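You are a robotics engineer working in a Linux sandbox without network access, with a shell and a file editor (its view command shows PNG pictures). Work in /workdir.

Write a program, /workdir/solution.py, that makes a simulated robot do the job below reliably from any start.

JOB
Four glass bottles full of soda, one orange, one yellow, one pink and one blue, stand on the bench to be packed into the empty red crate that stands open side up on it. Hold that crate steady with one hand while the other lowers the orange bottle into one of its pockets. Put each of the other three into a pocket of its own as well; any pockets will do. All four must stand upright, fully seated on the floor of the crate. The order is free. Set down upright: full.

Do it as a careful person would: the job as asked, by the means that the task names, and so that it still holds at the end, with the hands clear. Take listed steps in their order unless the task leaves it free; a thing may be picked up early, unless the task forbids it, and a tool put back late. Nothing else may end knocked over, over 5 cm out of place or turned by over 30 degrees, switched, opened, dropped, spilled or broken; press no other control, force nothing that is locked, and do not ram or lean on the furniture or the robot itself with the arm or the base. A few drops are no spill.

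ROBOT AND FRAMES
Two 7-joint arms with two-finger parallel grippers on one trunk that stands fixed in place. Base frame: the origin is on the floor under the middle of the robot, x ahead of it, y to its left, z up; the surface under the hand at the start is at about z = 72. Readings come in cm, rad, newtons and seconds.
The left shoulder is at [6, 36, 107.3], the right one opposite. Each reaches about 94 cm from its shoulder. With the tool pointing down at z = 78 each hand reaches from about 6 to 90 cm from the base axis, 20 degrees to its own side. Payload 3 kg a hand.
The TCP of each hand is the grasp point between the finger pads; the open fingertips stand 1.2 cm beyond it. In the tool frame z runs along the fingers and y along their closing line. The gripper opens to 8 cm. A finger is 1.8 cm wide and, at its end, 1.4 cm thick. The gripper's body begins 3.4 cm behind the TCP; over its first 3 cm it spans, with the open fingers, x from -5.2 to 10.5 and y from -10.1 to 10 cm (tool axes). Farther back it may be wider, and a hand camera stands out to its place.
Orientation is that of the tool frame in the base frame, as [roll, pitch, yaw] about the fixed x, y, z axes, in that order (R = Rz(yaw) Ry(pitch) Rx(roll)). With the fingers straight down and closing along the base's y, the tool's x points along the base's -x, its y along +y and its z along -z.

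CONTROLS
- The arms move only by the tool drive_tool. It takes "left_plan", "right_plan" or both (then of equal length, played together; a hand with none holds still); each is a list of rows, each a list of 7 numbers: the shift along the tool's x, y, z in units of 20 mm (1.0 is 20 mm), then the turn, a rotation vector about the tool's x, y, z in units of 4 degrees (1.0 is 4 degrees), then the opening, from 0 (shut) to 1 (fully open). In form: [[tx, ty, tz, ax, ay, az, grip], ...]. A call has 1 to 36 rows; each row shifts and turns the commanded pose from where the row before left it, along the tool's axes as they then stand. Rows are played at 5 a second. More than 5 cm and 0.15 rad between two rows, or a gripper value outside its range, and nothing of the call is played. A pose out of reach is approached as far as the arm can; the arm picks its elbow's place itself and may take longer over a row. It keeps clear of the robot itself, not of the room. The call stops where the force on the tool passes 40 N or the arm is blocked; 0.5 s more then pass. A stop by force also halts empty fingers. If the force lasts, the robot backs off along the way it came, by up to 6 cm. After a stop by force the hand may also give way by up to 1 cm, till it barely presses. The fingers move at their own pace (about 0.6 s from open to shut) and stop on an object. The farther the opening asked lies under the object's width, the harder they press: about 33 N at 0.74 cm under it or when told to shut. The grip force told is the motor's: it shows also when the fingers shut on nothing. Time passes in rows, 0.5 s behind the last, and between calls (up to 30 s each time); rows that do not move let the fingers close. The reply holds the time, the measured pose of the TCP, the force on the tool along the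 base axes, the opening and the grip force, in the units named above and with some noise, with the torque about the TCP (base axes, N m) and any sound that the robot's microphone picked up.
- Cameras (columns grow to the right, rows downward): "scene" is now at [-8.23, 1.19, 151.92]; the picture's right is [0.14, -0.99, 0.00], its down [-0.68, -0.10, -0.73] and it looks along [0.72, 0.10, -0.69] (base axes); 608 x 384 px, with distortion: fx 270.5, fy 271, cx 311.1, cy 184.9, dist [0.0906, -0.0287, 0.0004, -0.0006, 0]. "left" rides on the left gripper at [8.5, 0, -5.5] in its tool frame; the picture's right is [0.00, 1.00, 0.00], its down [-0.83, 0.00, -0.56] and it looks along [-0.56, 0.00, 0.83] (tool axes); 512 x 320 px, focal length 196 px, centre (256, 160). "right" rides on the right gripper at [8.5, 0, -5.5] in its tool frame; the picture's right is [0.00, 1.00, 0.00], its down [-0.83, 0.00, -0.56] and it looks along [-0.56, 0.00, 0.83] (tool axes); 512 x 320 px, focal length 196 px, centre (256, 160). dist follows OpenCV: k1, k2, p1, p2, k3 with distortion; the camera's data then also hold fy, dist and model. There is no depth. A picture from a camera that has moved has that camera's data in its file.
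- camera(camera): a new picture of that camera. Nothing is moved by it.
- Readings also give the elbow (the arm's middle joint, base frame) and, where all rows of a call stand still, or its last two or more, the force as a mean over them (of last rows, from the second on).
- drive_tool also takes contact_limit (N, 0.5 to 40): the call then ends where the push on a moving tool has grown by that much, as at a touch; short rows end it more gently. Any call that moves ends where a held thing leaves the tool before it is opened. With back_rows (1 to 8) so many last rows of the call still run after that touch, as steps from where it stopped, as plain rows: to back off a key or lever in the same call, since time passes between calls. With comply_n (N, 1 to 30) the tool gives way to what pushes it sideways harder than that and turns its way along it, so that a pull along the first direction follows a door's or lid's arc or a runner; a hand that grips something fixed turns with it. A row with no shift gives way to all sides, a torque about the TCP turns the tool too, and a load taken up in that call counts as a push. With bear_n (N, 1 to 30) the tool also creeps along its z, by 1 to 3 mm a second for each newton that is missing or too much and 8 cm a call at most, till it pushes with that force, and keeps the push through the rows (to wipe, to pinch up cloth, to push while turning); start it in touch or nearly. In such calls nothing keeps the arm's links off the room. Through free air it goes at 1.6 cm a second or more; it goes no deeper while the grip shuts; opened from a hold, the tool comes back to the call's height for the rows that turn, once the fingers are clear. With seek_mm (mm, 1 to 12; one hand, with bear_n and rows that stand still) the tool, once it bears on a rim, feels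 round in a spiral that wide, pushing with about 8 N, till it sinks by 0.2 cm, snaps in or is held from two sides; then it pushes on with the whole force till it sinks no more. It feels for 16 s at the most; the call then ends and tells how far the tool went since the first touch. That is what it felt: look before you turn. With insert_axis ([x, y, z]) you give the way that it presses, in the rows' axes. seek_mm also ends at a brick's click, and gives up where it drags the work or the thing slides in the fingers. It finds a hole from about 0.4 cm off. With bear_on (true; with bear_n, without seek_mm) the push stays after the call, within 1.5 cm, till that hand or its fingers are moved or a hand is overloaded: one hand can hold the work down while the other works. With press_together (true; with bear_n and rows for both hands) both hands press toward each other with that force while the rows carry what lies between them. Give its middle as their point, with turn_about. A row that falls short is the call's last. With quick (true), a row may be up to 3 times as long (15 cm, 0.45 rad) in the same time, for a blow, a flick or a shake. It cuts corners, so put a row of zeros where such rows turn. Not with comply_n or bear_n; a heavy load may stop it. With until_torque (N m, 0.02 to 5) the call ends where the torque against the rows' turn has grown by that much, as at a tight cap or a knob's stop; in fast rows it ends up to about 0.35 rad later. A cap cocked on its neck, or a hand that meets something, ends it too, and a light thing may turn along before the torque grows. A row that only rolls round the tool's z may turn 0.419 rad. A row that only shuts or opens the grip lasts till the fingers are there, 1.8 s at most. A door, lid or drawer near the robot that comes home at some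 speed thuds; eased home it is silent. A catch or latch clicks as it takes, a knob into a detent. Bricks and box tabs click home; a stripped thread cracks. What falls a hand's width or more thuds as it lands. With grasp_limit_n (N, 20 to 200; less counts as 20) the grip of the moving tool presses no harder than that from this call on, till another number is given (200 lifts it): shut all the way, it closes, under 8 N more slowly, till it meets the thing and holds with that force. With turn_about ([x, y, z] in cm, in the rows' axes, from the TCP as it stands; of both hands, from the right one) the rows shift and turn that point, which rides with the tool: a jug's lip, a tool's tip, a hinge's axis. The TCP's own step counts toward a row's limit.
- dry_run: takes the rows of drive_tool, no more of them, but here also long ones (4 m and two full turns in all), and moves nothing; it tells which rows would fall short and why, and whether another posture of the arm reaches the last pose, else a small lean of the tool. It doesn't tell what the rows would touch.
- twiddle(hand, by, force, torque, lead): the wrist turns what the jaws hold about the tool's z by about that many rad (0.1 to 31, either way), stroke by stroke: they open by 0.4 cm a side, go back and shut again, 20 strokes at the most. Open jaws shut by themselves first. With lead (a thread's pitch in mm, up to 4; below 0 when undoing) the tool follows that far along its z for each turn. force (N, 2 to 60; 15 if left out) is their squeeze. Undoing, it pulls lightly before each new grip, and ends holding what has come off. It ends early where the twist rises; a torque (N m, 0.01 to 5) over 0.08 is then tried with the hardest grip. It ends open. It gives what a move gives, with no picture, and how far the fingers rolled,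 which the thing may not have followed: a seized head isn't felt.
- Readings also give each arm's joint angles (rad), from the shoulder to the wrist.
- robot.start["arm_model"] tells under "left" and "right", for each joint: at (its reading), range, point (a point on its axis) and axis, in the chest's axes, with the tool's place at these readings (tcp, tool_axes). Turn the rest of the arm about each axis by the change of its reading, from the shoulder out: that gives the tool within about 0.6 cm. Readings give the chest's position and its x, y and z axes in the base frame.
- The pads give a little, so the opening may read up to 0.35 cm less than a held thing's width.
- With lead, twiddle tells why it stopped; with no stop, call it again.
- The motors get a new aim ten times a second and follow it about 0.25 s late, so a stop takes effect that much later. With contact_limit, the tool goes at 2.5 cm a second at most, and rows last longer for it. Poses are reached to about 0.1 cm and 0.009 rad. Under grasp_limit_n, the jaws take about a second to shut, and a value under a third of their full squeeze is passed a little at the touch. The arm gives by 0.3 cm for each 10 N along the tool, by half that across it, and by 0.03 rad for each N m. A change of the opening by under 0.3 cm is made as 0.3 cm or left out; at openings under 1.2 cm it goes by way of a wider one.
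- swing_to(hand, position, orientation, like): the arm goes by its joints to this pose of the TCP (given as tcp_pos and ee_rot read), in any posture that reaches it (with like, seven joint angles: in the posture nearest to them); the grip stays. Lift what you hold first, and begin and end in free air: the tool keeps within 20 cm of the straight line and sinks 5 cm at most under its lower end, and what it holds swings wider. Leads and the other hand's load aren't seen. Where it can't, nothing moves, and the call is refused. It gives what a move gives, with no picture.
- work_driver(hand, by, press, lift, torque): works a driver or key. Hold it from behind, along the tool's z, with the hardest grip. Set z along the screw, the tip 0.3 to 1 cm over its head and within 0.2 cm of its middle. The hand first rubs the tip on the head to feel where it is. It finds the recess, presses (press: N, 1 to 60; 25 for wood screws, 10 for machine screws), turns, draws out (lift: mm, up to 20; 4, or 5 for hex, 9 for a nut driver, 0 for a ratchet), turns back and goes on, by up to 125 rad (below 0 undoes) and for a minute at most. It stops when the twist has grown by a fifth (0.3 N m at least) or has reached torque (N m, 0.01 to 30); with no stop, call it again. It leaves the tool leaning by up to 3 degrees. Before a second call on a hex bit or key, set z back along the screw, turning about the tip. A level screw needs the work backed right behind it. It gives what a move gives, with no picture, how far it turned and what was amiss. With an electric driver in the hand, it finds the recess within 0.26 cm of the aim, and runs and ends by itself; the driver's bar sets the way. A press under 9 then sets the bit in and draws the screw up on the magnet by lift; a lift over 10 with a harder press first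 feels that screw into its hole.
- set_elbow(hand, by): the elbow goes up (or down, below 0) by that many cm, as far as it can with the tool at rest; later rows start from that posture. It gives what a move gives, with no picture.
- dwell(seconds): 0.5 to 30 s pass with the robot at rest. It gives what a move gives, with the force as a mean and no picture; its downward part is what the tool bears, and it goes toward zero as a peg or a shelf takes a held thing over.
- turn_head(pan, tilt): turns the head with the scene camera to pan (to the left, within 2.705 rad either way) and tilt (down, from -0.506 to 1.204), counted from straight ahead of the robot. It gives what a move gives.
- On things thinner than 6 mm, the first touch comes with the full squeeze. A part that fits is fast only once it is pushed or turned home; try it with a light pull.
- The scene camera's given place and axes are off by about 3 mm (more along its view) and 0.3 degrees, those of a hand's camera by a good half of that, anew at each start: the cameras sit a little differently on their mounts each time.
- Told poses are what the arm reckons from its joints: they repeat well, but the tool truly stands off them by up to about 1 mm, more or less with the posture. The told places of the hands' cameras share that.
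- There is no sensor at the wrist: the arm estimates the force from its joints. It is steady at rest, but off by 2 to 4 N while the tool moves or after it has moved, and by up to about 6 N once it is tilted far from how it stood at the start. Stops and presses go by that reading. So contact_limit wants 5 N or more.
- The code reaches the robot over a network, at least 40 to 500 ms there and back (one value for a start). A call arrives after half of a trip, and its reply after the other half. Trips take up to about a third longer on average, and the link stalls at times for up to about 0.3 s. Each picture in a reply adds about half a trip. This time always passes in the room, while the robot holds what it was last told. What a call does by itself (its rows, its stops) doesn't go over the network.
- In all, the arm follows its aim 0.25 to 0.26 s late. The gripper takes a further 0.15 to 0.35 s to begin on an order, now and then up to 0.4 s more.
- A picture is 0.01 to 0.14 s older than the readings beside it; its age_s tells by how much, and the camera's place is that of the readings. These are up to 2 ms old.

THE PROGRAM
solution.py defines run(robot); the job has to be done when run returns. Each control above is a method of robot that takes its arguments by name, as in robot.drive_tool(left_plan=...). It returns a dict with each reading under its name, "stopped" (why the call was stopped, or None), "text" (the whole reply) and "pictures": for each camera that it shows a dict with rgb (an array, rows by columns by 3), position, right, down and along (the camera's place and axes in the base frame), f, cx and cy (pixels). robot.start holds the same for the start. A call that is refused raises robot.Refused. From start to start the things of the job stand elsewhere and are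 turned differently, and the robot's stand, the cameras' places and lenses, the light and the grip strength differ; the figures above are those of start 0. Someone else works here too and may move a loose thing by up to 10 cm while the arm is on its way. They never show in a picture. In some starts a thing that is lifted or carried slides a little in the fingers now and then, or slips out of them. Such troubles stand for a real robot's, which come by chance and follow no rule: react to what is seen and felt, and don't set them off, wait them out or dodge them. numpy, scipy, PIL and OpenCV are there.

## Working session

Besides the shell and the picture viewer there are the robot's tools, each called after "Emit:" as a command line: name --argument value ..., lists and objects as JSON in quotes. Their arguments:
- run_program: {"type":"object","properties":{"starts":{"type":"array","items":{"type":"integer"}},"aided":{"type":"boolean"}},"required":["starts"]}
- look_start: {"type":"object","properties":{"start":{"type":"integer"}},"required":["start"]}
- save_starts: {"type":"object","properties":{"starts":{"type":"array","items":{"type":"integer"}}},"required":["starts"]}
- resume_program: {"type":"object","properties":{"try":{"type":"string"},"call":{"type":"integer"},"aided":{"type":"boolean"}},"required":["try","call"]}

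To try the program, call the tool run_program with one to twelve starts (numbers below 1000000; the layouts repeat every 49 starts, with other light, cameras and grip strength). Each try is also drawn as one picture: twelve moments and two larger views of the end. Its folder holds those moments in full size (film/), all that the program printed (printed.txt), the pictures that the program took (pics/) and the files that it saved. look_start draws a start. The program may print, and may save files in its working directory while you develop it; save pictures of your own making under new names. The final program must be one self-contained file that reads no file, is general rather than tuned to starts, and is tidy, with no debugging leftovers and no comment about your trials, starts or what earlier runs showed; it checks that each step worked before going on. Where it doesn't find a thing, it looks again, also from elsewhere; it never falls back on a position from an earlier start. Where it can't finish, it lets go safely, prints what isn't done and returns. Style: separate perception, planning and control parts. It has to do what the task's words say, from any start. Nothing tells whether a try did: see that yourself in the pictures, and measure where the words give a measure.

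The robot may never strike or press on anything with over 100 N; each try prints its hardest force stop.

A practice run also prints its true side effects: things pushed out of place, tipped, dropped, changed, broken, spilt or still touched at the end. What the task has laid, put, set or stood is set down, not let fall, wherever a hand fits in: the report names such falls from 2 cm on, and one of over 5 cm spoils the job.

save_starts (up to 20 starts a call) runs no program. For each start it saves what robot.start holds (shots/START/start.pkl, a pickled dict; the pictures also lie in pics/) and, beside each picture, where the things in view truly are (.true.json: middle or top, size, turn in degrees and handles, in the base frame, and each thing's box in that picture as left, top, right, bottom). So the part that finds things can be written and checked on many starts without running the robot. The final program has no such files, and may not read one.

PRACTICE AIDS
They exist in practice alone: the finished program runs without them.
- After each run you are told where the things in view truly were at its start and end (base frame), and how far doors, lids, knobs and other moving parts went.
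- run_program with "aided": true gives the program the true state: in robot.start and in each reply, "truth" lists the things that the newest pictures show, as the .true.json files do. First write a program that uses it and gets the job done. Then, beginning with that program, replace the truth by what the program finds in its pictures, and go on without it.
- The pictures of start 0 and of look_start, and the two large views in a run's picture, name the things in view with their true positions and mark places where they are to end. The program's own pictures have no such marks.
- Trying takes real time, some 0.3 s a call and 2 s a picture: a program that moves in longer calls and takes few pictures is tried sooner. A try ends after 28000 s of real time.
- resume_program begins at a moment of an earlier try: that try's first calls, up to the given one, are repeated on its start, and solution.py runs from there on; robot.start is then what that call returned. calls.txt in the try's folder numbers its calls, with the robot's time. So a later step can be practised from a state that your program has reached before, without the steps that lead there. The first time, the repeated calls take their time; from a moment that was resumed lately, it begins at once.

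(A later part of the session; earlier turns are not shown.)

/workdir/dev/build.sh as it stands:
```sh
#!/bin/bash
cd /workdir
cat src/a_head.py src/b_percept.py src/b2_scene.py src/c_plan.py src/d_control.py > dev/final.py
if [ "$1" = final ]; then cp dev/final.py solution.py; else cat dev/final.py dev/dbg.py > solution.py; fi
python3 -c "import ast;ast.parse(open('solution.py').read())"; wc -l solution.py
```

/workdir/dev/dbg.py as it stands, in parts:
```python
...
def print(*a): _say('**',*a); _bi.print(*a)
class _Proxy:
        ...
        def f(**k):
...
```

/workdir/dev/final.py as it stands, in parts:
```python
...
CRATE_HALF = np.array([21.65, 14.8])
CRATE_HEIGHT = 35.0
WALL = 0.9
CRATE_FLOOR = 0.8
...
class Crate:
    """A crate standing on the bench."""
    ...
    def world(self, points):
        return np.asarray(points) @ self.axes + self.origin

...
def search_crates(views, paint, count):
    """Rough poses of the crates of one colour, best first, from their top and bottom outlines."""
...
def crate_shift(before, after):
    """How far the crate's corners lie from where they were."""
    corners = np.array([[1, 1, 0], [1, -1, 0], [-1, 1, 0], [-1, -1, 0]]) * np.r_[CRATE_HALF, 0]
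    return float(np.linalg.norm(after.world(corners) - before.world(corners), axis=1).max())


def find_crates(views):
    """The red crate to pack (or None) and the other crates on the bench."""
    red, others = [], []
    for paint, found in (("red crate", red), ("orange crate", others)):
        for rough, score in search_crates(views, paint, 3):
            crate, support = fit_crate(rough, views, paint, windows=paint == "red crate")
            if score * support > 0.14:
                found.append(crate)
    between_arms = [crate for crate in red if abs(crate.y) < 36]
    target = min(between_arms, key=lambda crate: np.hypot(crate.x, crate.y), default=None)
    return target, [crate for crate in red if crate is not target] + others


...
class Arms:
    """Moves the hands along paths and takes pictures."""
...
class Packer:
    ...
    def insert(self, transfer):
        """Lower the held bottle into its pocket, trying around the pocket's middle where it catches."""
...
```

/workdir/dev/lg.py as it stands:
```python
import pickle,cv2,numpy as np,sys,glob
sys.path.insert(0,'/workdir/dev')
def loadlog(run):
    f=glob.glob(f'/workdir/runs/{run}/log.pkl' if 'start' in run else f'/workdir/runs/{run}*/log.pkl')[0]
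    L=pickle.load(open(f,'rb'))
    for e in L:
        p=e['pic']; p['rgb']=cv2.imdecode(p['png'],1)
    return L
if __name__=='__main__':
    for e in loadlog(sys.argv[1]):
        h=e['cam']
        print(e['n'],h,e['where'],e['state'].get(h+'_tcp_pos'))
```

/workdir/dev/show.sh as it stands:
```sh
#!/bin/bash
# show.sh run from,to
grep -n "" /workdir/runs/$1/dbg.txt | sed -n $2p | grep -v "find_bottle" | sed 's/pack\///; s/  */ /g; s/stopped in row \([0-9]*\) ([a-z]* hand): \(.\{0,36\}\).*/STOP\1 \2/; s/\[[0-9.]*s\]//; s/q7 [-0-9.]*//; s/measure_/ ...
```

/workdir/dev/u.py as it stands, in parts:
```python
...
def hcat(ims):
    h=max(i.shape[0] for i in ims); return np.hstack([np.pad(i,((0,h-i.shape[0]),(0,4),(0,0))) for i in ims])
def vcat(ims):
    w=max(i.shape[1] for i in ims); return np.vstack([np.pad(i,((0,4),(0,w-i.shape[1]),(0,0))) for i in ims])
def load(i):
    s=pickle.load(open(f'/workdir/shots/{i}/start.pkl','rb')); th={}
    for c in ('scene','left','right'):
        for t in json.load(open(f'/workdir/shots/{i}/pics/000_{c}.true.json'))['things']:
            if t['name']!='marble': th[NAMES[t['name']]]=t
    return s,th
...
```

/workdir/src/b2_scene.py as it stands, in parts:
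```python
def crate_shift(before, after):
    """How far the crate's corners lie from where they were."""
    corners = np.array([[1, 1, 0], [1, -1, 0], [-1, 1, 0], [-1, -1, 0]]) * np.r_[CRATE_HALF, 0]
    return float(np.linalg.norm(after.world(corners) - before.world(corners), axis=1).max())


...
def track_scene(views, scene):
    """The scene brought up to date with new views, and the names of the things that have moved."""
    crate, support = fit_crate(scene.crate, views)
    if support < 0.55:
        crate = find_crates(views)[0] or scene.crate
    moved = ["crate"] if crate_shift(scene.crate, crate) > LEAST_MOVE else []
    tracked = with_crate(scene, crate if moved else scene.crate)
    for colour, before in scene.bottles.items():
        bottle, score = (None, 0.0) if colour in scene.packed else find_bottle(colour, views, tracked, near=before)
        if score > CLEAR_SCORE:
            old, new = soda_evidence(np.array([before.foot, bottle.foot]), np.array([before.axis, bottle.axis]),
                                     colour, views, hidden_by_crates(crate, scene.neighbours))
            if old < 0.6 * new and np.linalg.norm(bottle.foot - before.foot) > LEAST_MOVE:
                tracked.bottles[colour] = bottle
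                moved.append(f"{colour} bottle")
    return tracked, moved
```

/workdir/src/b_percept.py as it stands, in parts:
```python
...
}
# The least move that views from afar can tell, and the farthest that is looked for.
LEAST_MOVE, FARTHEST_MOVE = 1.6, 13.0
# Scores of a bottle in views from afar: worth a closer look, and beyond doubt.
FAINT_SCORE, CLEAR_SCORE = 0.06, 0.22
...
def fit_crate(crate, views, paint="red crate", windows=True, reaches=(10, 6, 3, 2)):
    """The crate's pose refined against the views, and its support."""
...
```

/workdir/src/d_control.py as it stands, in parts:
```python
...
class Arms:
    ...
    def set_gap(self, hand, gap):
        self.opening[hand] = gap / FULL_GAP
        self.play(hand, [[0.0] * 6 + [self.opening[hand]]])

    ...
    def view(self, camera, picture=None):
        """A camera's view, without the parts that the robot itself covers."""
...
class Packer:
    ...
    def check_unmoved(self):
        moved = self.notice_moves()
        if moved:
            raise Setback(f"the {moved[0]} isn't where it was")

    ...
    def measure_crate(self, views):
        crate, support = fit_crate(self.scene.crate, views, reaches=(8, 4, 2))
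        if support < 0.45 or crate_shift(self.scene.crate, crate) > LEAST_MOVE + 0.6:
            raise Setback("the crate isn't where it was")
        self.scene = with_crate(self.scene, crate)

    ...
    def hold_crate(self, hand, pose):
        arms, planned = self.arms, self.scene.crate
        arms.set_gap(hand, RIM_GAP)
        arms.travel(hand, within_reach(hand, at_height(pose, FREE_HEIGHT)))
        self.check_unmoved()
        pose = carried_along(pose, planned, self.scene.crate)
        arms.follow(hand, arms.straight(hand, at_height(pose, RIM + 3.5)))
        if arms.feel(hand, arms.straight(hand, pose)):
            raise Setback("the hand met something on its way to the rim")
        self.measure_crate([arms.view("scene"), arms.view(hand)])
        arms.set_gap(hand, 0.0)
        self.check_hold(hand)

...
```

```bash
cd /workdir && python3 - <<'EOF'
import re
p='src/b_percept.py'; s=open(p).read()
s=s.replace("""# The least move that views from afar can tell, and the farthest that is looked for.
LEAST_MOVE, FARTHEST_MOVE = 1.6, 13.0
""","""# The least move of a bottle and of a crate's corner that views from afar can tell, and the farthest looked for.
LEAST_MOVE, LEAST_CRATE_MOVE, FARTHEST_MOVE = 1.6, 2.6, 13.0
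""")
open(p,'w').write(s)
p='src/b2_scene.py'; s=open(p).read()
s=s.replace("crate_shift(scene.crate, crate) > LEAST_MOVE else","crate_shift(scene.crate, crate) > LEAST_CRATE_MOVE else")
open(p,'w').write(s)
p='src/d_control.py'; s=open(p).read()
s=s.replace("""        crate, support = fit_crate(self.scene.crate, views, reaches=(8, 4, 2))
        if support < 0.45 or crate_shift(self.scene.crate, crate) > LEAST_MOVE + 0.6:""","""        \"\"\"Measure the crate in views from close over it.\"\"\"
        crate, support = fit_crate(self.scene.crate, views, reaches=(20, 10, 5, 2))
        if support < 0.45 or crate_shift(self.scene.crate, crate) > LEAST_CRATE_MOVE + 0.6:""")
s=s.replace("""        self.measure_crate([arms.view("scene"), arms.view(hand)])
        arms.set_gap(hand, 0.0)""","""        self.check_unmoved()
        arms.set_gap(hand, 0.0)""")
open(p,'w').write(s)
EOF
dev/build.sh; grep -h "find_crates" runs/01[13]_*/dbg.txt | wc -l; for d in runs/01[13]_*; do echo -n "$(basename $d) "; grep -h "find_crates" $d/dbg.txt | sed 's/.*find_crates //; s/ \[[0-9.]*s\]//' | tr -d ' ' | head -3 | tr '\n' ' '; echo; done; python3 -c "
import json;print(json.load(open('shots/45/pics/000_scene.true.json')))" | cut -c1-1500
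```

```text
1460 solution.py
32
011_start28 [(65.0,2.2,-0.4),(97.4,-59.6,-16.7),(80.5,66.5,-17.4)] 
011_start29 [(61.5,-1.5,-13.6),(98.3,-65.1,-15.9),(75.4,70.0,74.2)] 
011_start30 [(63.1,-0.6,-3.7),(97.9,-55.0,-16.8),(80.3,71.3,-17.3)] 
011_start31 [(59.8,3.9,-89.8),(93.4,-59.5,-16.3),(71.1,75.4,73.0)] 
011_start32 [(65.9,-1.7,-90.7),(98.0,-59.9,-16.8),(80.3,66.5,-17.0)] 
011_start33 [(63.6,-3.1,85.1),(93.0,-64.6,-16.4),(75.5,61.6,-17.6)] 
011_start34 [(56.8,5.8,-88.9),(93.1,-54.7,-16.8),(71.1,80.1,72.1)] 
011_start35 [(61.4,3.5,7.5),(98.2,-59.8,-16.2),(80.1,66.6,-16.5)] 
011_start36 [(69.0,2.6,-89.8),(98.3,-59.6,-16.8),(76.0,74.3,72.9)] 
011_start37 [(59.0,-1.9,-69.8),(98.4,-59.7,-16.1),(80.2,66.5,-17.3)] 
011_start38 [(56.8,-7.3,9.3),(93.8,-65.1,-16.7),(71.0,69.9,73.2)] 
011_start39 [(60.1,5.7,-1.6),(97.8,-59.8,-16.6),(76.0,74.8,72.8)] 
013_start140 [(66.9,5.4,-86.6),(98.1,-59.8,-16.2),(80.4,66.8,-17.4)] [(67.0,5.4,-86.2),(98.1,-59.8,-16.4),(80.4,66.9,-17.3)] 
013_start251 [(55.6,-5.7,-10.5),(93.3,-64.9,-16.6),(70.7,70.1,73.1)] 
013_start26 [(58.8,3.2,-89.9),(88.3,-59.2,-16.4),(65.9,75.1,72.2)] 
013_start362 [(65.4,7.2,-88.5),(98.1,-54.5,-16.2),(76.1,80.1,72.8)] 
013_start42 [(67.0,5.5,-87.6),(98.1,-59.5,-16.6),(76.1,75.3,73.1)] 
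013_start47 [(69.0,-2.1,-90.6),(98.0,-64.9,-16.3),(75.8,69.9,73.4)] [(68.8,-2.3,-91.1),(98.0,-65.0,-16.4),(75.8,70.0,73.4)] 
013_start473 [(66.1,-1.2,-90.8),(98.1,-59.6,-16.2),(75.5,75.1,73.4)] [(66.1,-1.2,-90.7),(98.2,-59.6,-16.2),(75.6,75.1,73.4)] [(66.1,-1.2,-90.7),(98.2,-59.6,-16.3),(75.5,75.1,73.5)] 
013_start584 [(67.2,-11.5,87.4),(98.5,-64.5,-16.3),(76.2,69.9,72.6)] [(67.2,-11.5,87.5),(98.5,-64.5,-16.3),(81.1,62.9,-17.7)] [(67.3,-11.5,87.7),(98.5,-64.6,-16.3),(76.1,70.0,72.5)] 
013_start695 [(56.2,-11.9,0.8),(93.0,-64.8,-16.5),(70.6,70.0,73.0)] 
013_start806 [(58.5,-5.9,86.3),(88.1,-64.3,-16.5),(65.6,70.2,73.8)] 
{'time_s': 0.0, 'things': [{'name': 'spare crate', 'centre': [67.2, -11.4, 89.5], 'size': [43.3, 29.6, 35.0], 'yaw': 88.0, 'tilt': 0, 'foot_top_z': [72.0, 107.0], 'handles': [[72.0, -32.8, 104.9], [73.6, 9.6, 104.9]], 'box': [221, 117, 357, 242]}, {'name': 'full orange soda', 'centre': [58.1, 36.4, 83.4], 'size': [5.9, 5.6, 22.8], 'yaw': -6.0, 'tilt': 0, 'foot_top_z': [72.0, 94.8], 'box': [141, 203, 183, 254]}, {'name': 'full lemon soda', 'centre': [78.8, 24.6, 83.4], 'size': [5.9, 5.6, 22.8], 'yaw': 18.0, 'tilt': 0, 'foot_top_z': [72.0, 94.8], 'box': [190, 162, 218, 209]}, {'name': 'full rose soda', 'centre': [55.6, -49.8, 83.4], 'size': [5.9, 5.6, 22.8], 'yaw': 95.0, 'tilt': 0, 'foot_top_z': [72.0, 94.8], 'box': [373, 168, 394, 214]}, {'name': 'full blueberry soda', 'centre': [63.8, -49.0, 83.4], 'size': [5.9, 5.6, 22.8], 'yaw': -9.0, 'tilt': 0, 'foot_top_z': [72.0, 94.8], 'box': [364, 157, 382, 202]}]}
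```

```bash
cd /workdir && export OMP_NUM_THREADS=1 OPENBLAS_NUM_THREADS=1 && cat > dev/t29.py <<'EOF'
import sys,glob,re,numpy as np,cv2
sys.path.insert(0,'/workdir/dev')
from lg import loadlog
import final as F,u
np.set_printoptions(precision=2,suppress=True,linewidth=200)
class R:
    def __init__(s,st): s.start=st
def view(e):
    a=F.Arms(R(e['state'])); return a.view(e['cam'],e['pic'])
def turned(c):
    corners=np.array([[1,1,0],[1,-1,0],[-1,1,0],[-1,-1,0]])*np.r_[F.CRATE_HALF,0]
    near=min(corners,key=lambda k:np.linalg.norm(c.world(k)[:2]))
    mid=c.world(near-np.sign(near)*np.r_[F.CRATE_HALF[::-1],0])
    return F.Crate(mid[0],mid[1],c.yaw+np.pi/2)
for d in sorted(glob.glob('/workdir/runs/01[13]_*')):
    log=loadlog(d.split('/')[-1]); es=log[:9]; vs=[view(e) for e in es]
    out=d.split('/')[-1]
    for paint in ('orange crate','red crate'):
      for rough,score in F.search_crates(vs,paint,3):
        c,s=F.fit_crate(rough,vs,paint,windows=paint=='red crate')
        if score*s>0.14 and abs(c.y)>36:
            c2,s2=F.fit_crate(turned(c),vs,paint,windows=paint=='red crate')
            out+=f" | {paint[0]} {c.x:.0f} {c.y:.0f} {np.degrees(c.yaw):.0f} sc{score:.2f} s{s:.2f} -> {c2.x:.0f} {c2.y:.0f} {np.degrees(c2.yaw):.0f} s{s2:.2f}"
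    print(out,flush=True)
    if 'start28' in d:
        cv2.imwrite('v/nb.png',u.vcat([u.hcat([e['pic']['rgb'][:,:,::-1] for e in es if e['cam']=='left']),u.hcat([e['pic']['rgb'][:,:,::-1] for e in es if e['cam']=='scene'][:2])]))
EOF
python3 dev/t29.py
```

```text
011_start28 | o 81 67 -17 sc0.51 s0.38 -> 76 75 73 s0.70 | r 97 -60 -17 sc0.91 s0.77 -> 89 -64 75 s0.29
011_start29 | o 75 70 74 sc0.53 s0.55 -> 80 62 164 s0.25 | r 98 -65 -16 sc0.91 s0.78 -> 90 -69 76 s0.28
011_start30 | o 80 71 -17 sc0.48 s0.33 -> 76 80 71 s0.54 | r 98 -55 -17 sc0.77 s0.72 -> 90 -59 74 s0.30
011_start31 | o 71 75 73 sc0.57 s0.69 -> 76 67 163 s0.39 | r 93 -60 -16 sc0.79 s0.76 -> 85 -64 74 s0.28
011_start32 | o 80 66 -17 sc0.51 s0.40 -> 76 75 73 s0.72 | r 98 -60 -17 sc0.91 s0.71 -> 90 -64 74 s0.30
011_start33 | o 75 62 -18 sc0.48 s0.44 -> 71 70 72 s0.74 | r 93 -65 -16 sc0.68 s0.58 -> 85 -69 76 s0.21
011_start34 | o 71 80 72 sc0.56 s0.67 -> 75 72 163 s0.40 | r 93 -55 -17 sc0.76 s0.73 -> 85 -59 75 s0.34
011_start35 | o 80 67 -16 sc0.54 s0.42 -> 75 75 73 s0.77 | r 98 -60 -16 sc0.85 s0.83 -> 90 -64 74 s0.28
011_start36 | o 76 74 73 sc0.52 s0.72 -> 81 66 163 s0.31 | r 98 -60 -17 sc0.85 s0.64 -> 90 -64 74 s0.27
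011_start37 | o 80 67 -17 sc0.51 s0.40 -> 76 75 73 s0.70 | r 98 -60 -16 sc0.76 s0.58 -> 90 -64 74 s0.23
011_start38 | o 71 70 73 sc0.58 s0.77 -> 76 62 163 s0.43 | r 94 -65 -17 sc0.83 s0.71 -> 85 -69 74 s0.23
011_start39 | o 76 75 73 sc0.52 s0.68 -> 81 66 163 s0.27 | r 98 -60 -17 sc0.92 s0.79 -> 89 -64 74 s0.27
013_start140 | o 80 67 -17 sc0.44 s0.40 -> 76 75 73 s0.68 | r 98 -60 -16 sc0.87 s0.76 -> 90 -64 74 s0.25
013_start251 | o 71 70 73 sc0.61 s0.65 -> 76 62 161 s0.42 | r 93 -65 -17 sc0.84 s0.77 -> 85 -69 74 s0.27
013_start26 | o 66 75 72 sc0.53 s0.61 -> 70 67 163 s0.23 | r 88 -59 -16 sc0.85 s0.70 -> 80 -64 75 s0.22
013_start362 | o 76 80 73 sc0.51 s0.68 -> 81 72 162 s0.37 | r 98 -55 -16 sc0.92 s0.80 -> 90 -59 74 s0.27
013_start42 | o 76 75 73 sc0.53 s0.66 -> 80 67 162 s0.39 | r 98 -60 -17 sc0.81 s0.71 -> 90 -64 74 s0.24
013_start47 | o 76 70 73 sc0.51 s0.62 -> 80 62 164 s0.35 | r 98 -65 -16 sc0.81 s0.67 -> 90 -69 75 s0.26
013_start473 | o 76 75 73 sc0.54 s0.65 -> 80 67 165 s0.39 | r 98 -60 -16 sc0.84 s0.63 -> 90 -64 74 s0.24
013_start584 | o 76 70 73 sc0.52 s0.57 -> 81 61 162 s0.34 | r 99 -65 -16 sc0.67 s0.68 -> 90 -69 75 s0.22
013_start695 | o 71 70 73 sc0.58 s0.78 -> 75 61 163 s0.49 | r 93 -65 -17 sc0.81 s0.83 -> 85 -69 74 s0.25
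013_start806 | o 66 70 74 sc0.64 s0.77 -> 70 62 163 s0.34 | r 88 -64 -17 sc0.85 s0.80 -> 80 -69 75 s0.25
```

View /workdir/v/nb.png

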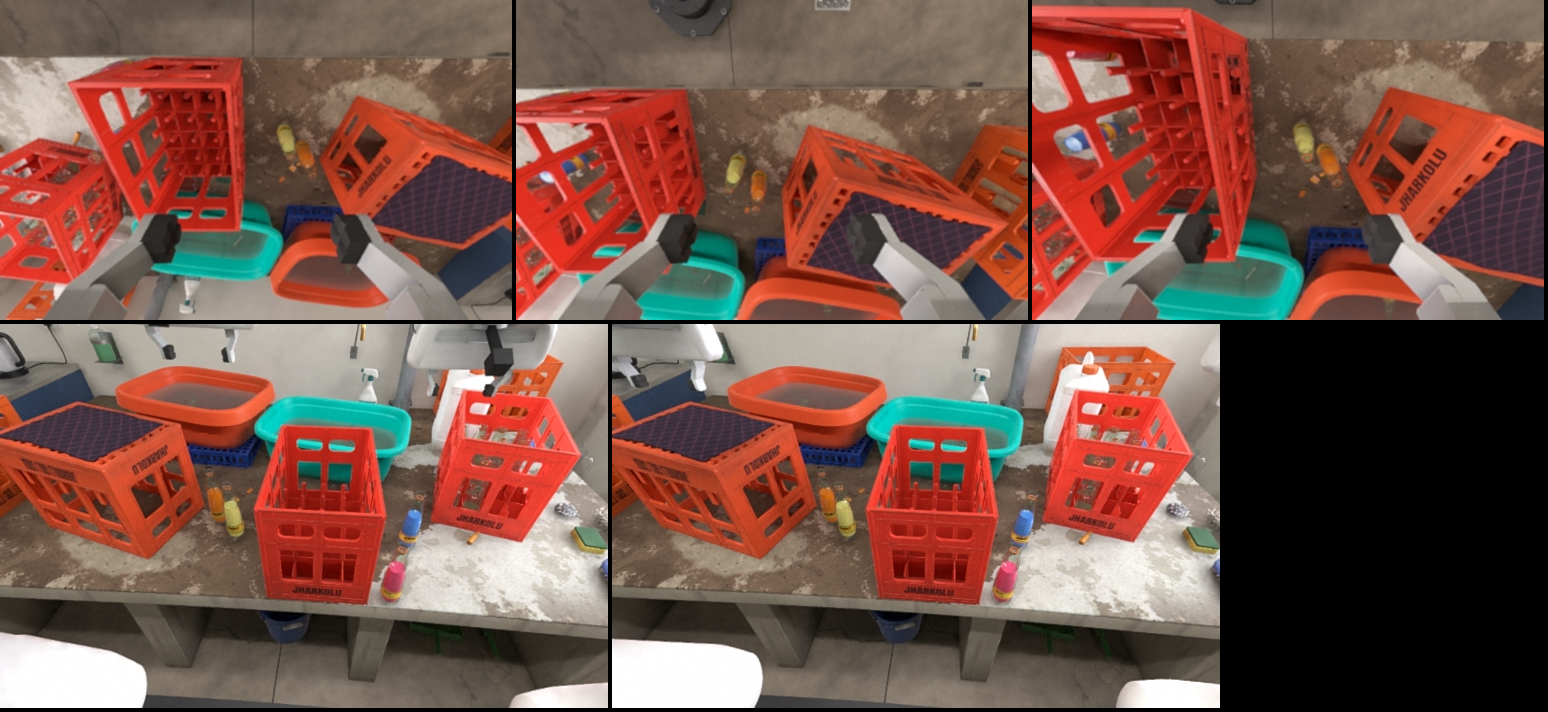

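```bash
cd /workdir && export OMP_NUM_THREADS=1 OPENBLAS_NUM_THREADS=1 && python3 - <<'EOF'
p='src/a_head.py'; s=open(p).read()
s=s.replace("""CRATE_HEIGHT = 35.0
""","""CRATE_CORNERS = np.array([[1, 1, 0], [1, -1, 0], [-1, 1, 0], [-1, -1, 0]]) * np.r_[CRATE_HALF, 0]
CRATE_HEIGHT = 35.0
""")
open(p,'w').write(s)
p='src/b2_scene.py'; s=open(p).read()
s=s.replace("""    corners = np.array([[1, 1, 0], [1, -1, 0], [-1, 1, 0], [-1, -1, 0]]) * np.r_[CRATE_HALF, 0]
    return float(np.linalg.norm(after.world(corners) - before.world(corners), axis=1).max())
""","""    return float(np.linalg.norm(after.world(CRATE_CORNERS) - before.world(CRATE_CORNERS), axis=1).max())


def crosswise(crate):
    \"\"\"The crate that shares this one's corner nearest the robot, with length and width swapped.\"\"\"
    corner = min(CRATE_CORNERS, key=lambda corner: np.linalg.norm(crate.world(corner)))
    x, y, _ = crate.world(corner - np.sign(corner) * np.r_[CRATE_HALF[::-1], 0])
    return Crate(x, y, crate.yaw + np.pi / 2)
""")
s=s.replace("""            crate, support = fit_crate(rough, views, paint, windows=paint == "red crate")
""","""            fits = [fit_crate(guess, views, paint, windows=paint == "red crate") for guess in (rough, crosswise(rough))]
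            crate, support = max(fits, key=lambda fit: fit[1])
""")
open(p,'w').write(s)
EOF
dev/build.sh; cat > dev/t30.py <<'EOF'
import sys,glob,re,numpy as np,cv2,time
sys.path.insert(0,'/workdir/dev')
from lg import loadlog
import final as F,u
class R:
    def __init__(s,st): s.start=st
def view(e):
    a=F.Arms(R(e['state'])); return a.view(e['cam'],e['pic'])
for d in sorted(glob.glob('/workdir/runs/01[013]_*')):
    log=loadlog(d.split('/')[-1]); es=log[:9]; vs=[view(e) for e in es]
    out=d.split('/')[-1][4:]; t=time.process_time()
    for paint in ('orange crate','red crate'):
      for rough,score in F.search_crates(vs,paint,3):
        fits=[F.fit_crate(g,vs,paint,windows=paint=='red crate') for g in (rough,F.crosswise(rough))]
        c,s=max(fits,key=lambda f:f[1])
        out+=f" |{paint[0]} {c.x:.0f},{c.y:.0f},{np.degrees(c.yaw)%180:.0f} {score*s:.2f}"
    print(out,f'{time.process_time()-t:.1f}s',flush=True)
EOF
python3 dev/t30.py
```

```text
1468 solution.py
start14 |o 76,70,73 0.33 |o 92,90,148 0.04 |o 117,60,2 0.03 |r 67,-1,93 0.82 |r 98,-65,163 0.63 |r 121,-73,157 0.10 1.7s
start15 |o 61,75,74 0.52 |o 46,47,158 0.04 |o 106,68,164 0.04 |r 50,8,177 0.76 |r 83,-59,163 0.35 |r 21,10,171 0.03 1.6s
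start19 |o 76,80,73 0.33 |o 124,69,85 0.06 |o 90,111,55 0.03 |r 66,7,92 0.84 |r 98,-55,164 0.71 |r 122,-69,70 0.10 1.5s
start22 |o 66,70,73 0.47 |o 110,64,163 0.04 |o 131,-81,145 0.05 |r 59,-6,87 0.62 |r 88,-65,163 0.55 |r 110,-72,157 0.08 1.5s
start24 |o 71,75,74 0.28 |o 115,70,166 0.05 |o 52,48,161 0.03 |r 59,6,177 0.84 |r 93,-60,164 0.82 |r 120,-68,159 0.09 1.5s
start25 |o 66,70,72 0.30 |o 109,63,164 0.05 |o 48,43,155 0.02 |r 59,-2,90 0.75 |r 88,-65,164 0.71 |r 114,-74,159 0.06 1.5s
start26 |o 66,75,72 0.33 |o 121,74,81 0.03 |o 133,-77,146 0.04 |r 59,3,90 0.59 |r 88,-59,164 0.60 |r 122,-71,158 0.11 1.6s
start27 |o 76,80,73 0.48 |o 125,66,76 0.06 |o 74,49,169 0.04 |r 69,8,90 0.80 |r 98,-55,164 0.73 |r 124,-70,71 0.09 1.4s
start28 |o 76,75,73 0.36 |o 125,61,73 0.05 |o 93,93,131 0.02 |r 65,2,180 0.81 |r 97,-60,163 0.70 |r 127,-70,158 0.09 1.4s
start29 |o 75,70,74 0.29 |o 117,60,180 0.04 |o 87,102,68 0.05 |r 61,-2,166 0.66 |r 98,-65,164 0.71 |r 126,-74,157 0.10 1.5s
start30 |o 76,80,71 0.26 |o 126,65,77 0.06 |o 60,51,161 0.03 |r 63,-1,176 0.73 |r 98,-55,163 0.56 |r 123,-71,68 0.06 1.4s
start31 |o 71,75,73 0.39 |o 117,71,164 0.06 |o 90,106,153 0.02 |r 60,4,90 0.82 |r 93,-60,164 0.60 |r 119,-68,161 0.08 1.4s
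start32 |o 76,75,73 0.37 |o 125,61,76 0.05 |o 95,96,123 0.03 |r 66,-2,89 0.80 |r 98,-60,163 0.65 |r 122,-68,160 0.09 1.4s
start33 |o 71,70,72 0.35 |o 123,58,75 0.05 |o 110,69,160 0.02 |r 64,-3,85 0.65 |r 93,-65,164 0.40 |r 123,-75,157 0.07 1.5s
start34 |o 71,80,72 0.37 |o 129,74,148 0.03 |o 68,48,163 0.04 |r 57,6,91 0.79 |r 93,-55,163 0.55 |r 122,-64,159 0.13 1.5s
start35 |o 75,75,73 0.41 |o 119,68,5 0.04 |o 93,96,122 0.03 |r 61,4,7 0.86 |r 98,-60,164 0.71 |r 124,-68,160 0.10 1.6s
start36 |o 76,74,73 0.37 |o 123,61,84 0.05 |o 91,108,60 0.04 |r 69,3,90 0.79 |r 98,-60,163 0.55 |r 120,-74,69 0.11 1.5s
start37 |o 76,75,73 0.36 |o 124,63,80 0.05 |o 84,100,72 0.06 |r 59,-2,110 0.70 |r 98,-60,164 0.44 |r 125,-68,161 0.08 1.5s
start38 |o 71,70,73 0.45 |o 117,65,166 0.05 |o 92,92,122 0.02 |r 57,-7,9 0.96 |r 94,-65,163 0.58 |r 121,-75,156 0.12 1.5s
start39 |o 76,75,73 0.35 |o 119,68,167 0.05 |o 94,97,143 0.05 |r 60,6,178 0.78 |r 98,-60,163 0.73 |r 122,-76,66 0.05 1.6s
start140 |o 76,75,73 0.30 |o 121,69,5 0.04 |o 60,47,161 0.03 |r 67,5,93 0.81 |r 98,-60,164 0.66 |r 125,-69,160 0.11 1.5s
start251 |o 71,70,73 0.39 |o 118,66,165 0.06 |o 81,102,71 0.03 |r 56,-6,170 0.90 |r 93,-65,163 0.65 |r 121,-75,156 0.13 1.4s
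start26 |o 66,75,72 0.33 |o 121,74,82 0.03 |o 134,-77,146 0.04 |r 59,3,90 0.59 |r 88,-59,164 0.60 |r 122,-71,158 0.11 1.5s
start362 |o 76,80,73 0.35 |o 124,68,86 0.06 |o 74,49,169 0.04 |r 65,7,92 0.83 |r 98,-55,164 0.74 |r 122,-69,70 0.10 1.5s
start42 |o 76,75,73 0.35 |o 127,64,81 0.07 |o 101,101,138 0.02 |r 67,6,92 0.82 |r 98,-60,163 0.57 |r 124,-68,161 0.11 1.4s
start47 |o 76,70,73 0.32 |o 119,61,4 0.03 |o 54,44,160 0.03 |r 69,-2,89 0.67 |r 98,-65,164 0.54 |r 121,-72,159 0.10 1.5s
start473 |o 76,75,73 0.35 |o 117,68,171 0.04 |o 74,43,167 0.03 |r 66,-1,89 0.76 |r 98,-60,164 0.53 |r 123,-67,161 0.07 1.5s
start584 |o 76,70,73 0.29 |o 129,62,84 0.06 |o 78,43,178 0.04 |r 67,-11,87 0.53 |r 99,-65,164 0.45 |r 67,-38,91 0.05 1.5s
start695 |o 71,70,73 0.45 |o 115,60,168 0.04 |o 62,46,69 0.03 |r 56,-12,1 0.83 |r 93,-65,163 0.67 |r 113,-94,138 0.05 1.6s
start806 |o 66,70,74 0.49 |o 112,64,164 0.04 |o 131,-80,145 0.05 |r 59,-6,86 0.77 |r 88,-64,163 0.68 |r 59,-37,160 0.02 1.7s
```

```bash
cd /workdir && sed -i 's/if score \* support > 0.14:/if score * support > 0.18:/' src/b2_scene.py && dev/build.sh && awk 'length>120' dev/final.py | head; cat dev/inject.py | head -70
```

```text
1468 solution.py


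# ---- belief corruption, to exercise the recovery paths ----
_MODES={50.45:'far',52.46:'grasp',46.63:'hold',53.56:'lift',42.8:'carry',40.52:'blind',42.65:'late',51.64:'post',51.21:'loss'}
_DONE=set()
def _mode(): return _MODES.get(_P.start['left_tcp_pos'][0])
def _once(m):
    if _mode()==m and m not in _DONE: _DONE.add(m); print('INJECT',m); return True
def _shift(p,dx,dy,dyaw=0): c=p.scene.crate; p.scene=with_crate(p.scene,Crate(c.x+dx,c.y+dy,c.yaw+dyaw))
def _patch(cls,name):
    def deco(fn):
        old=getattr(cls,name); setattr(cls,name,lambda s,*a,**k: fn(old,s,*a,**k))
    return deco
def _callers(): return [x.name for x in _tb.extract_stack()]
@_patch(Packer,'survey')
def _a(old,s,views):
    old(s,views)
    if _once('far'): s.scene.bottles['orange']=Bottle(s.scene.bottles['orange'].foot+[-7,5,0])
@_patch(Packer,'grasp')
def _b(old,s,hand,colour,planned):
    if colour=='yellow' and _once('grasp'): s.scene.bottles[colour]=Bottle(s.scene.bottles[colour].foot+[-3,3,0])
    old(s,hand,colour,planned)
@_patch(Packer,'notice_moves')
def _c(old,s):
    o=old(s)
    if 'hold_crate' in _callers() and _once('hold'): _shift(s,-3,2.2)
    if 'carry' in _callers() and s.load.colour=='pink' and _once('carry'): _shift(s,-4,5)
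    return o
@_patch(Packer,'lift')
def _d(old,s):
    old(s)
    if s.load.colour=='yellow' and _once('lift'): _shift(s,6,-7,0.15)
@_patch(Packer,'measure_bottle')
def _e(old,s,hand,colour,reach,least):
    o=old(s,hand,colour,reach,least)
    if reach==2.5 and colour=='pink' and _once('late'):
        s.scene.bottles[colour]=Bottle(s.scene.bottles[colour].foot+3.0*level(s.arms.pose(hand)[3]+np.pi/2))
    return o
@_patch(Packer,'insert')
def _f(old,s,t):
    if t.colour=='yellow' and _once('post'): t=t._replace(pocket=(t.pocket[0]+(0.5 if t.pocket[0]<3 else -0.5),1.5))
    old(s,t)
@_patch(Packer,'lower_onto')
def _g(old,s,foot,heading):
    if s.load.colour=='pink' and _once('loss'):
        h=s.load.hand; s.arms.feel(h,s.arms.straight(h,s.pose_for(foot+4*UP,heading))); s.arms.set_gap(h,5.2)
    return old(s,foot,heading)
_fb=find_bottle
def find_bottle(colour,views,scene,near=None):
    return (None,0.0) if colour=='blue' and _mode()=='blind' else _fb(colour,views,scene,near)
```

Emit:
run_program --starts '[584,1001,1052,1103,1154,1205]'

```text
start 584: the program ran to its end; ended at 331 s after 174 calls; force stops 0; side effects: none; picture: runs/014_start584/film.png
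truly, at the start (base frame, cm): spare crate middle [67.2, -11.4, 89.5], turned 88.0 degrees; full orange soda middle [58.1, 36.4, 83.4], turned -6.0 degrees; full lemon soda middle [78.8, 24.6, 83.4], turned 18.0 degrees; full rose soda middle [55.6, -49.8, 83.4], turned 95.0 degrees; full blueberry soda middle [63.8, -49.0, 83.4], turned -9.0 degrees
truly, at the end (base frame, cm): spare crate middle [67.2, -11.5, 89.5], turned 88.0 degrees; full orange soda middle [70.7, -1.4, 84.2], turned -2.0 degrees; full lemon soda middle [64.1, -1.1, 84.2], turned 24.0 degrees; full rose soda middle [70.3, -15.1, 84.2], turned 100.0 degrees; full blueberry soda middle [70.6, -8.3, 84.2], turned -8.0 degrees
truly, parts that move: marble slides from 0 (shut) to 53 (open) mm: 53 at the start, 53 to 53 on the way, 53 at the end
The orange bottle stands in pocket (4, 1).
The yellow bottle stands in pocket (4, 2).
The pink bottle stands in pocket (2, 1).
The blue bottle stands in pocket (3, 1).
All four are packed.

start 1001: the program ran to its end; ended at 360 s after 177 calls; force stops 0; side effects: none; picture: runs/014_start1001/film.png
truly, at the start (base frame, cm): spare crate middle [59.0, 3.0, 89.5], turned -90.0 degrees; full orange soda middle [38.6, 23.7, 83.4], turned 33.0 degrees; full lemon soda middle [59.0, 33.0, 83.4], turned -90.0 degrees; full rose soda middle [37.9, -31.6, 83.4], turned -77.0 degrees; full blueberry soda middle [54.0, -33.0, 83.4], turned -3.0 degrees
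truly, at the end (base frame, cm): spare crate middle [58.9, 2.9, 89.5], turned -90.0 degrees; full orange soda middle [62.2, 6.1, 84.2], turned 27.0 degrees; full lemon soda middle [61.9, -7.6, 84.2], turned -33.0 degrees; full rose soda middle [55.3, 6.1, 84.2], turned -56.0 degrees; full blueberry soda middle [62.1, -0.6, 84.2], turned -7.0 degrees
truly, parts that move: marble slides from 0 (shut) to 53 (open) mm: 53 at the start, 53 to 53 on the way, 53 at the end
The orange bottle stands in pocket (2, 2).
The yellow bottle stands in pocket (4, 2).
The pink bottle stands in pocket (2, 1).
The blue bottle stands in pocket (3, 2).
All four are packed.

start 1052: the program ran to its end; ended at 429 s after 215 calls; force stops 0; side effects: none; picture: runs/014_start1052/film.png
truly, at the start (base frame, cm): spare crate middle [60.6, 3.8, 89.5], turned 180.0 degrees; full orange soda middle [48.4, 26.5, 83.4], turned 90.0 degrees; full lemon soda middle [56.5, 35.0, 83.4], turned 83.0 degrees; full rose soda middle [56.1, -49.7, 83.4], turned -85.0 degrees; full blueberry soda middle [59.4, -30.9, 83.4], turned 98.0 degrees
truly, at the end (base frame, cm): spare crate middle [60.5, 3.7, 89.5], turned 180.0 degrees; full orange soda middle [70.6, 6.8, 84.2], turned -134.0 degrees; full lemon soda middle [56.9, 0.4, 84.2], turned 41.0 degrees; full rose soda middle [64.1, 6.9, 84.2], turned -90.0 degrees; full blueberry soda middle [57.0, 7.0, 84.2], turned 88.0 degrees
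truly, parts that move: marble slides from 0 (shut) to 53 (open) mm: 53 at the start, 53 to 53 on the way, 53 at the end
Setback: the left hand didn't get through: stopped in row 9 (left hand): the held thing left the tool; the commanded pose is now the measured one.
The orange bottle stands in pocket (4, 2).
The yellow bottle stands in pocket (2, 1).
The pink bottle stands in pocket (3, 2).
The blue bottle stands in pocket (2, 2).
All four are packed.

start 1103: the program ran to its end; ended at 326 s after 176 calls; force stops 0; side effects: none; picture: runs/014_start1103/film.png
truly, at the start (base frame, cm): spare crate middle [59.0, -2.0, 89.5], turned -90.0 degrees; full orange soda middle [43.0, 28.0, 83.4], turned -90.0 degrees; full lemon soda middle [51.1, 34.9, 83.4], turned 138.0 degrees; full rose soda middle [43.0, -33.0, 83.4], turned -90.0 degrees; full blueberry soda middle [53.5, -32.8, 83.4], turned 94.0 degrees; marble middle [43.0, -33.0, 92.3], slid to 5.3 (shut 0.0, open 5.3); marble middle [43.0, 28.0, 92.3], slid to 5.3 (shut 0.0, open 5.3)
truly, at the end (base frame, cm): spare crate middle [58.8, -2.1, 89.5], turned -90.0 degrees; full orange soda middle [62.1, 1.5, 84.2], turned -38.0 degrees; full lemon soda middle [62.1, -5.5, 84.2], turned 137.0 degrees; full rose soda middle [55.1, 1.1, 84.2], turned -98.0 degrees; full blueberry soda middle [62.0, 8.1, 84.2], turned 9.0 degrees; seat pad middle [66.0, 70.3, 107.3], its own corners [[58.9, 91.4, 107.3], [48.7, 58.0, 107.5], [72.4, 49.9, 107.3], [82.6, 83.3, 107.4]], 100% lying open
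truly, parts that move: marble slides from 0 (shut) to 53 (open) mm: 53 at the start, 53 to 53 on the way, 53 at the end
The orange bottle stands in pocket (2, 2).
The yellow bottle stands in pocket (3, 2).
The pink bottle stands in pocket (2, 1).
The blue bottle stands in pocket (1, 2).
All four are packed.

start 1154: the program ran to its end; ended at 324 s after 173 calls; force stops 0; side effects: none; picture: runs/014_start1154/film.png
truly, at the start (base frame, cm): spare crate middle [69.0, 8.0, 89.5], turned -90.0 degrees; full orange soda middle [46.8, 27.9, 83.4], turned -65.0 degrees; full lemon soda middle [69.0, 38.0, 83.4], turned -90.0 degrees; full rose soda middle [54.3, -37.3, 83.4], turned 44.0 degrees; full blueberry soda middle [69.0, -23.0, 83.4], turned -90.0 degrees
truly, at the end (base frame, cm): spare crate middle [69.1, 8.0, 89.5], turned -90.0 degrees; full orange soda middle [72.4, 11.4, 84.2], turned -72.0 degrees; full lemon soda middle [72.5, -2.1, 84.2], turned -32.0 degrees; full rose soda middle [65.8, -2.2, 84.2], turned 45.0 degrees; full blueberry soda middle [65.9, 4.7, 84.2], turned -80.0 degrees
truly, parts that move: marble slides from 0 (shut) to 53 (open) mm: 53 at the start, 53 to 53 on the way, 53 at the end
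The orange bottle stands in pocket (2, 2).
The yellow bottle stands in pocket (4, 2).
The pink bottle stands in pocket (4, 1).
The blue bottle stands in pocket (3, 1).
All four are packed.

start 1205: the program ran to its end; ended at 345 s after 181 calls; force stops 0; side effects: none; picture: runs/014_start1205/film.png
truly, at the start (base frame, cm): spare crate middle [61.5, -1.5, 89.5], turned 166.0 degrees; full orange soda middle [71.1, 37.7, 83.4], turned 82.0 degrees; full lemon soda middle [76.4, 22.3, 83.4], turned 175.0 degrees; full rose soda middle [48.5, -28.7, 83.4], turned -71.0 degrees; full blueberry soda middle [48.9, -43.1, 83.4], turned 174.0 degrees; marble middle [48.5, -28.7, 92.3], slid to 5.3 (shut 0.0, open 5.3)
truly, at the end (base frame, cm): spare crate middle [61.5, -1.5, 89.5], turned 167.0 degrees; full orange soda middle [52.4, 4.1, 84.2], turned 86.0 degrees; full lemon soda middle [57.4, -4.0, 84.2], turned 173.0 degrees; full rose soda middle [58.8, 2.9, 84.2], turned -69.0 degrees; full blueberry soda middle [65.4, 1.0, 84.2], turned -176.0 degrees
truly, parts that move: marble slides from 0 (shut) to 53 (open) mm: 53 at the start, 53 to 53 on the way, 53 at the end
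The orange bottle stands in pocket (1, 2).
The yellow bottle stands in pocket (2, 1).
The pink bottle stands in pocket (2, 2).
The blue bottle stands in pocket (3, 2).
All four are packed.
```

```bash
cd /workdir && python3 dev/sum.py 014; n=$(grep -n "Setback" runs/014_start1052/dbg.txt | head -1 | cut -d: -f1); dev/show.sh 014_start1052 $((n-16)),$((n+22)) 190
```

```text
== 014_start584 minw 3.35 min held ev 1.47 min crate sup 0.46 catches 0
== 014_start1001 minw 3.36 min held ev 1.04 min crate sup 0.78 catches 1
== 014_start1052 minw 3.37 min held ev 1.43 min crate sup 0.72 catches 0
43 #38 t72.0 pack/lift/follow l n10 [48.44, 26.49, 97.03] F[0.8, 0.4, -1.5] w0.0 g26.9 q7 -1.478 stopped in row 9 (left hand): the held thing left the tool; the commanded pose is now the measured one
44 ** Setback: the left hand didn't get through: stopped in row 9 (left hand): the held thing left the tool; the commanded pose is now the measured one.
== 014_start1103 minw 3.38 min held ev 1.15 min crate sup 0.63 catches 0
== 014_start1154 minw 3.46 min held ev 1.3 min crate sup 0.71 catches 1
== 014_start1205 minw 3.35 min held ev 1.4 min crate sup 0.6 catches 0
29: #25 t51.9 hold_crate/feel r n10 [39.31, -6.93, 106.06] F[-0.7, 2.3, 2.6] w5.0 g0.1  
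30: >28 fit_crate 60.62 4.02 -0.5 sup 0.77 
35: #29 t54.5 hold_crate/set_gap r n1 [39.32, -6.95, 106.06] F[0.5, 1.8, 2.8] w0.81 g38.8  
36: >30 standing orange [48.37 26.71 72. ] ev 1.61 
37: #31 t55.7 grasp/follow l n1 [48.43, 26.75, 116.01] F[1.3, -1.0, 0.2] w6.4 g0.0  
38: #32 t63.6 grasp/feel l n19 [48.28, 26.67, 98.04] F[0.0, 1.1, 0.7] w6.4 g0.1  
39: >33 standing orange [48.42 26.48 72. ] ev 2.14 
40: #34 t64.7 grasp/follow l n1 [48.37, 26.46, 98.07] F[0.0, 0.7, -0.8] w6.4 g0.0  
41: #35 t67.8 grasp/feel l n12 [48.35, 26.54, 92.48] F[0.4, -1.1, 0.4] w6.4 g0.1  
42: >36 standing orange [48.45 26.46 72. ] ev 2.35 
43: #37 t69.8 grasp/set_gap l n1 [48.4, 26.54, 92.5] F[0.3, -0.7, 0.8] w3.55 g39.4  
44: #38 t72.0 lift/follow l n10 [48.44, 26.49, 97.03] F[0.8, 0.4, -1.5] w0.0 g26.9  STOP9 the held thing left the tool; the co
45:** Setback: the left hand didn't get through: STOP9 the held thing left the tool; the co
46: #39 t73.4 clear_hands/let_go/set_gap l n1 [48.44, 26.5, 97.03] F[0.9, 0.5, -1.0] w5.14 g0.0  
47: #40 t76.5 clear_hands/let_go/rise/follow l n12 [48.43, 26.47, 116.03] F[0.7, 0.0, -0.1] w5.14 g0.0  
48: #41 t78.0 clear_hands/let_go/set_gap r n1 [39.3, -6.95, 106.06] F[-0.4, 2.2, 2.4] w5.18 g0.2  
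49: #42 t80.2 clear_hands/let_go/rise/follow r n8 [39.32, -6.93, 115.98] F[-2.4, 0.7, 0.6] w5.18 g0.0  
50: #43 t84.3 survey/go_to_lookout/follow l n17 [41.97, 46.03, 133.98] F[0.5, -0.3, -0.9] w5.14 g0.1  
51: #44 t88.4 survey/go_to_lookout/follow r n17 [42.0, -46.02, 134.05] F[-1.8, 1.8, 0.8] w5.18 g0.0  
52: #48 t91.9 survey/go_to_lookout/follow l n11 [56.08, 27.98, 128.03] F[0.5, 0.4, 0.1] w5.14 g0.0  
53: #49 t94.8 survey/go_to_lookout/follow r n11 [56.04, -27.99, 127.9] F[-3.4, -2.7, 0.7] w5.18 g0.0  
54: >52 find_crates [(60.7, 3.8, -0.7), (93.4, -59.9, -16.6), (71.4, 75.0, 72.1)] 
59: >52 plan_packing |orange left c4.1 (4, 2) h88>224 l6 |yellow left c1.8 (2, 1) h169>127 l0 |pink right c1.8 (3, 2) h232>232 l0 |blue right c1.7 (2, 2) h232>232 l0 
60: #53 t116.2 go_to_lookout/follow r n11 [41.98, -46.01, 134.01] F[-0.8, 0.6, -0.2] w5.18 g0.0  
61: #54 t117.2 set_gap l n1 [56.09, 28.02, 128.03] F[0.8, -0.2, -0.2] w6.36 g0.0  
62: #55 t121.3 travel/follow l n17 [48.55, 26.37, 115.98] F[0.2, 0.5, 0.3] w6.36 g0.0  
63: >58 fit_crate 60.80 3.91 -0.8 sup 0.80 
```

View /workdir/runs/014_start1052/film.png

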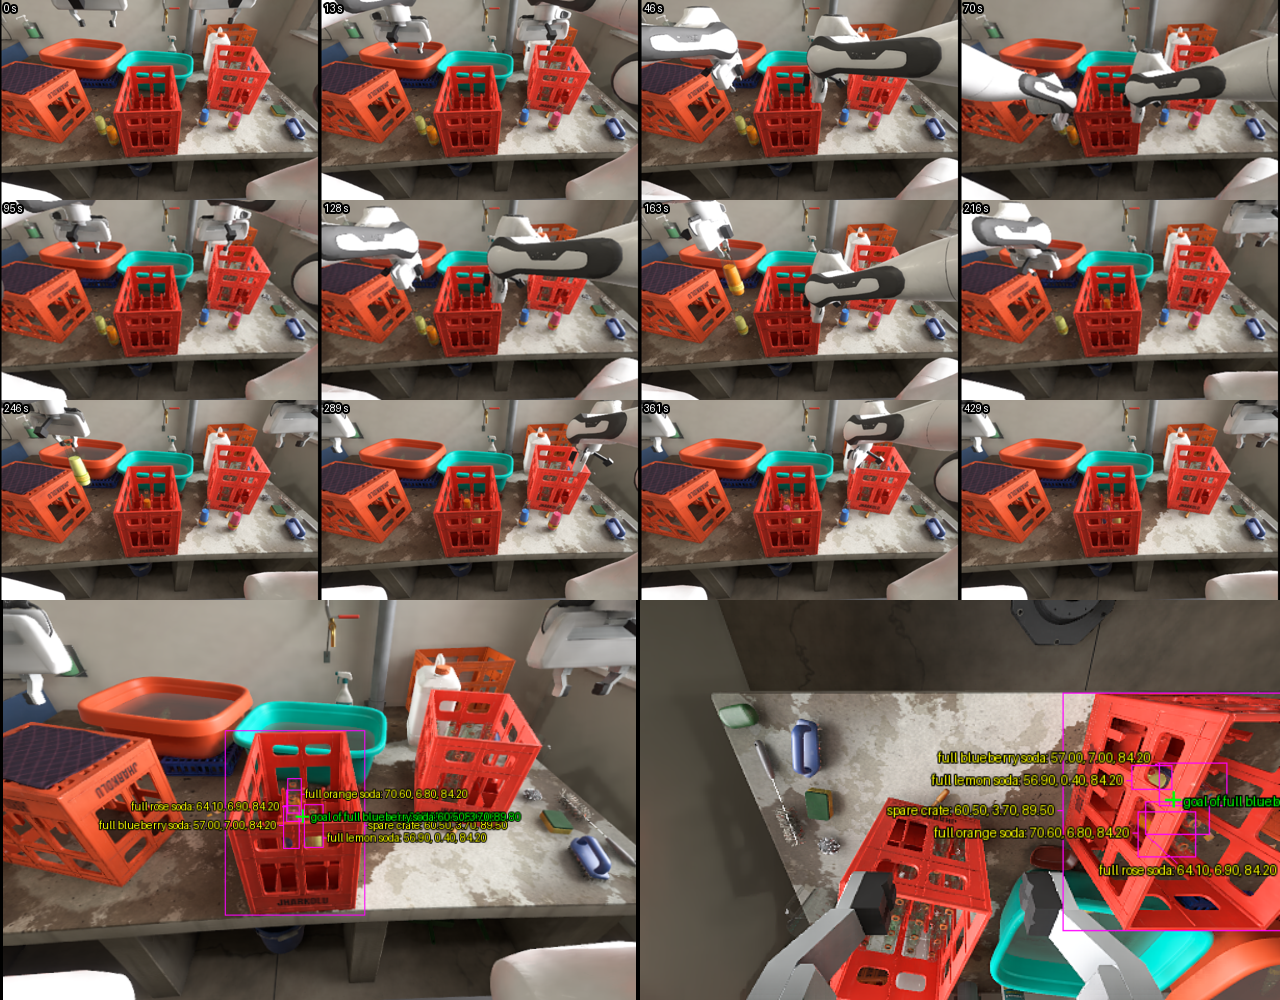

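```bash
cd /workdir && dev/build.sh final && cp solution.py /workdir/dev/final_backup.py && python3 - <<'EOF'
import ast,re
s=open('/workdir/solution.py').read(); L=s.split('\n')
print('long lines',[i for i,l in enumerate(L) if len(l)>120])
print('file access / debug words',[(i,l) for i,l in enumerate(L) if re.search(r'\bopen\(|pickle|truth|debug|imwrite|np\.(save|load)|TODO|sleep',l)])
t=ast.parse(s)
for n in t.body:
    if isinstance(n,(ast.FunctionDef,ast.ClassDef)):
        first=min([n.lineno]+[d.lineno for d in n.decorator_list])
        if L[first-2].strip() or L[first-3].strip() or not L[first-4].strip(): print('spacing before',n.name)
        if n.end_lineno+2<len(L) and (L[n.end_lineno].strip() or L[n.end_lineno+1].strip()): print('spacing after',n.name)
names=[x.id for x in ast.walk(t) if isinstance(x,ast.Name) and isinstance(x.ctx,ast.Load)]+[x.attr for x in ast.walk(t) if isinstance(x,ast.Attribute)]
defs=[n.name for n in ast.walk(t) if isinstance(n,(ast.FunctionDef,ast.ClassDef))]+[x.id for n in t.body if isinstance(n,ast.Assign) for tg in n.targets for x in ast.walk(tg) if isinstance(x,ast.Name)]
print('unused',[d for d in defs if d not in names])
EOF
grep -n "^\s*#" solution.py | grep -v -- "-----" ; grep -n "print(" solution.py; md5sum solution.py
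```

```text
1396 solution.py
long lines []
file access / debug words []
unused ['run', '__init__', '__init__', '__init__']
16:# Known shapes
24:# Crate, in its own frame: origin under its middle, x along its length.
35:# Where the windows are, along the wall and up it: first in the end walls, then in the side walls.
39:# Bottle, as (height over its foot, radius).
43:# Circles that show sharply from near by: height, radius, the arc seen to each side, weight.
111:# Perception
114:# Colour classes: hue range in degrees, width of its soft edge, least saturation.
123:# The least move of a bottle and of a crate's corner that views from afar can tell, and the farthest looked for.
125:# Scores of a bottle in views from afar: worth a closer look, and beyond doubt.
127:# How far a held bottle's shift and slant may be off before that counts against it.
251:    # The edge lies where the colour itself changes fastest, close to the mask's end.
570:# Planning
571:#
572:# A hand's pose is [x, y, z, heading, lean]: heading is where its camera side
573:# points, and lean tips its wrist toward that side, about the closing line.
670:# Balls round the wrist and forearm: back along the forearm, toward the wrist's housing, radius.
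922:# Control
927:# Evidence of a bottle in a close view: enough to confirm, to correct and to overrule what is expected.
929:# How far one picture corrects a held bottle's slant, which can only be about the closing line.
933:# How far a bottle may slide down and still be held well, and how far before it leaves the pads.
936:# Where to try round a pocket's middle, ahead and aside; a held bottle's foot is least certain ahead.
1291:            print(f"The {colour} bottle stands in pocket {transfer.pocket}.")
1336:            print(f"The {colour} bottle left the jaws over its pocket.")
1374:                print(f"Setback: {setback}.")
1396:    print(f"Not done: not seen seated in the crate: {', '.join(left_over)}." if left_over else "All four are packed.")
2f261d1caa41605f501afc6a42abe1b9  solution.py
```

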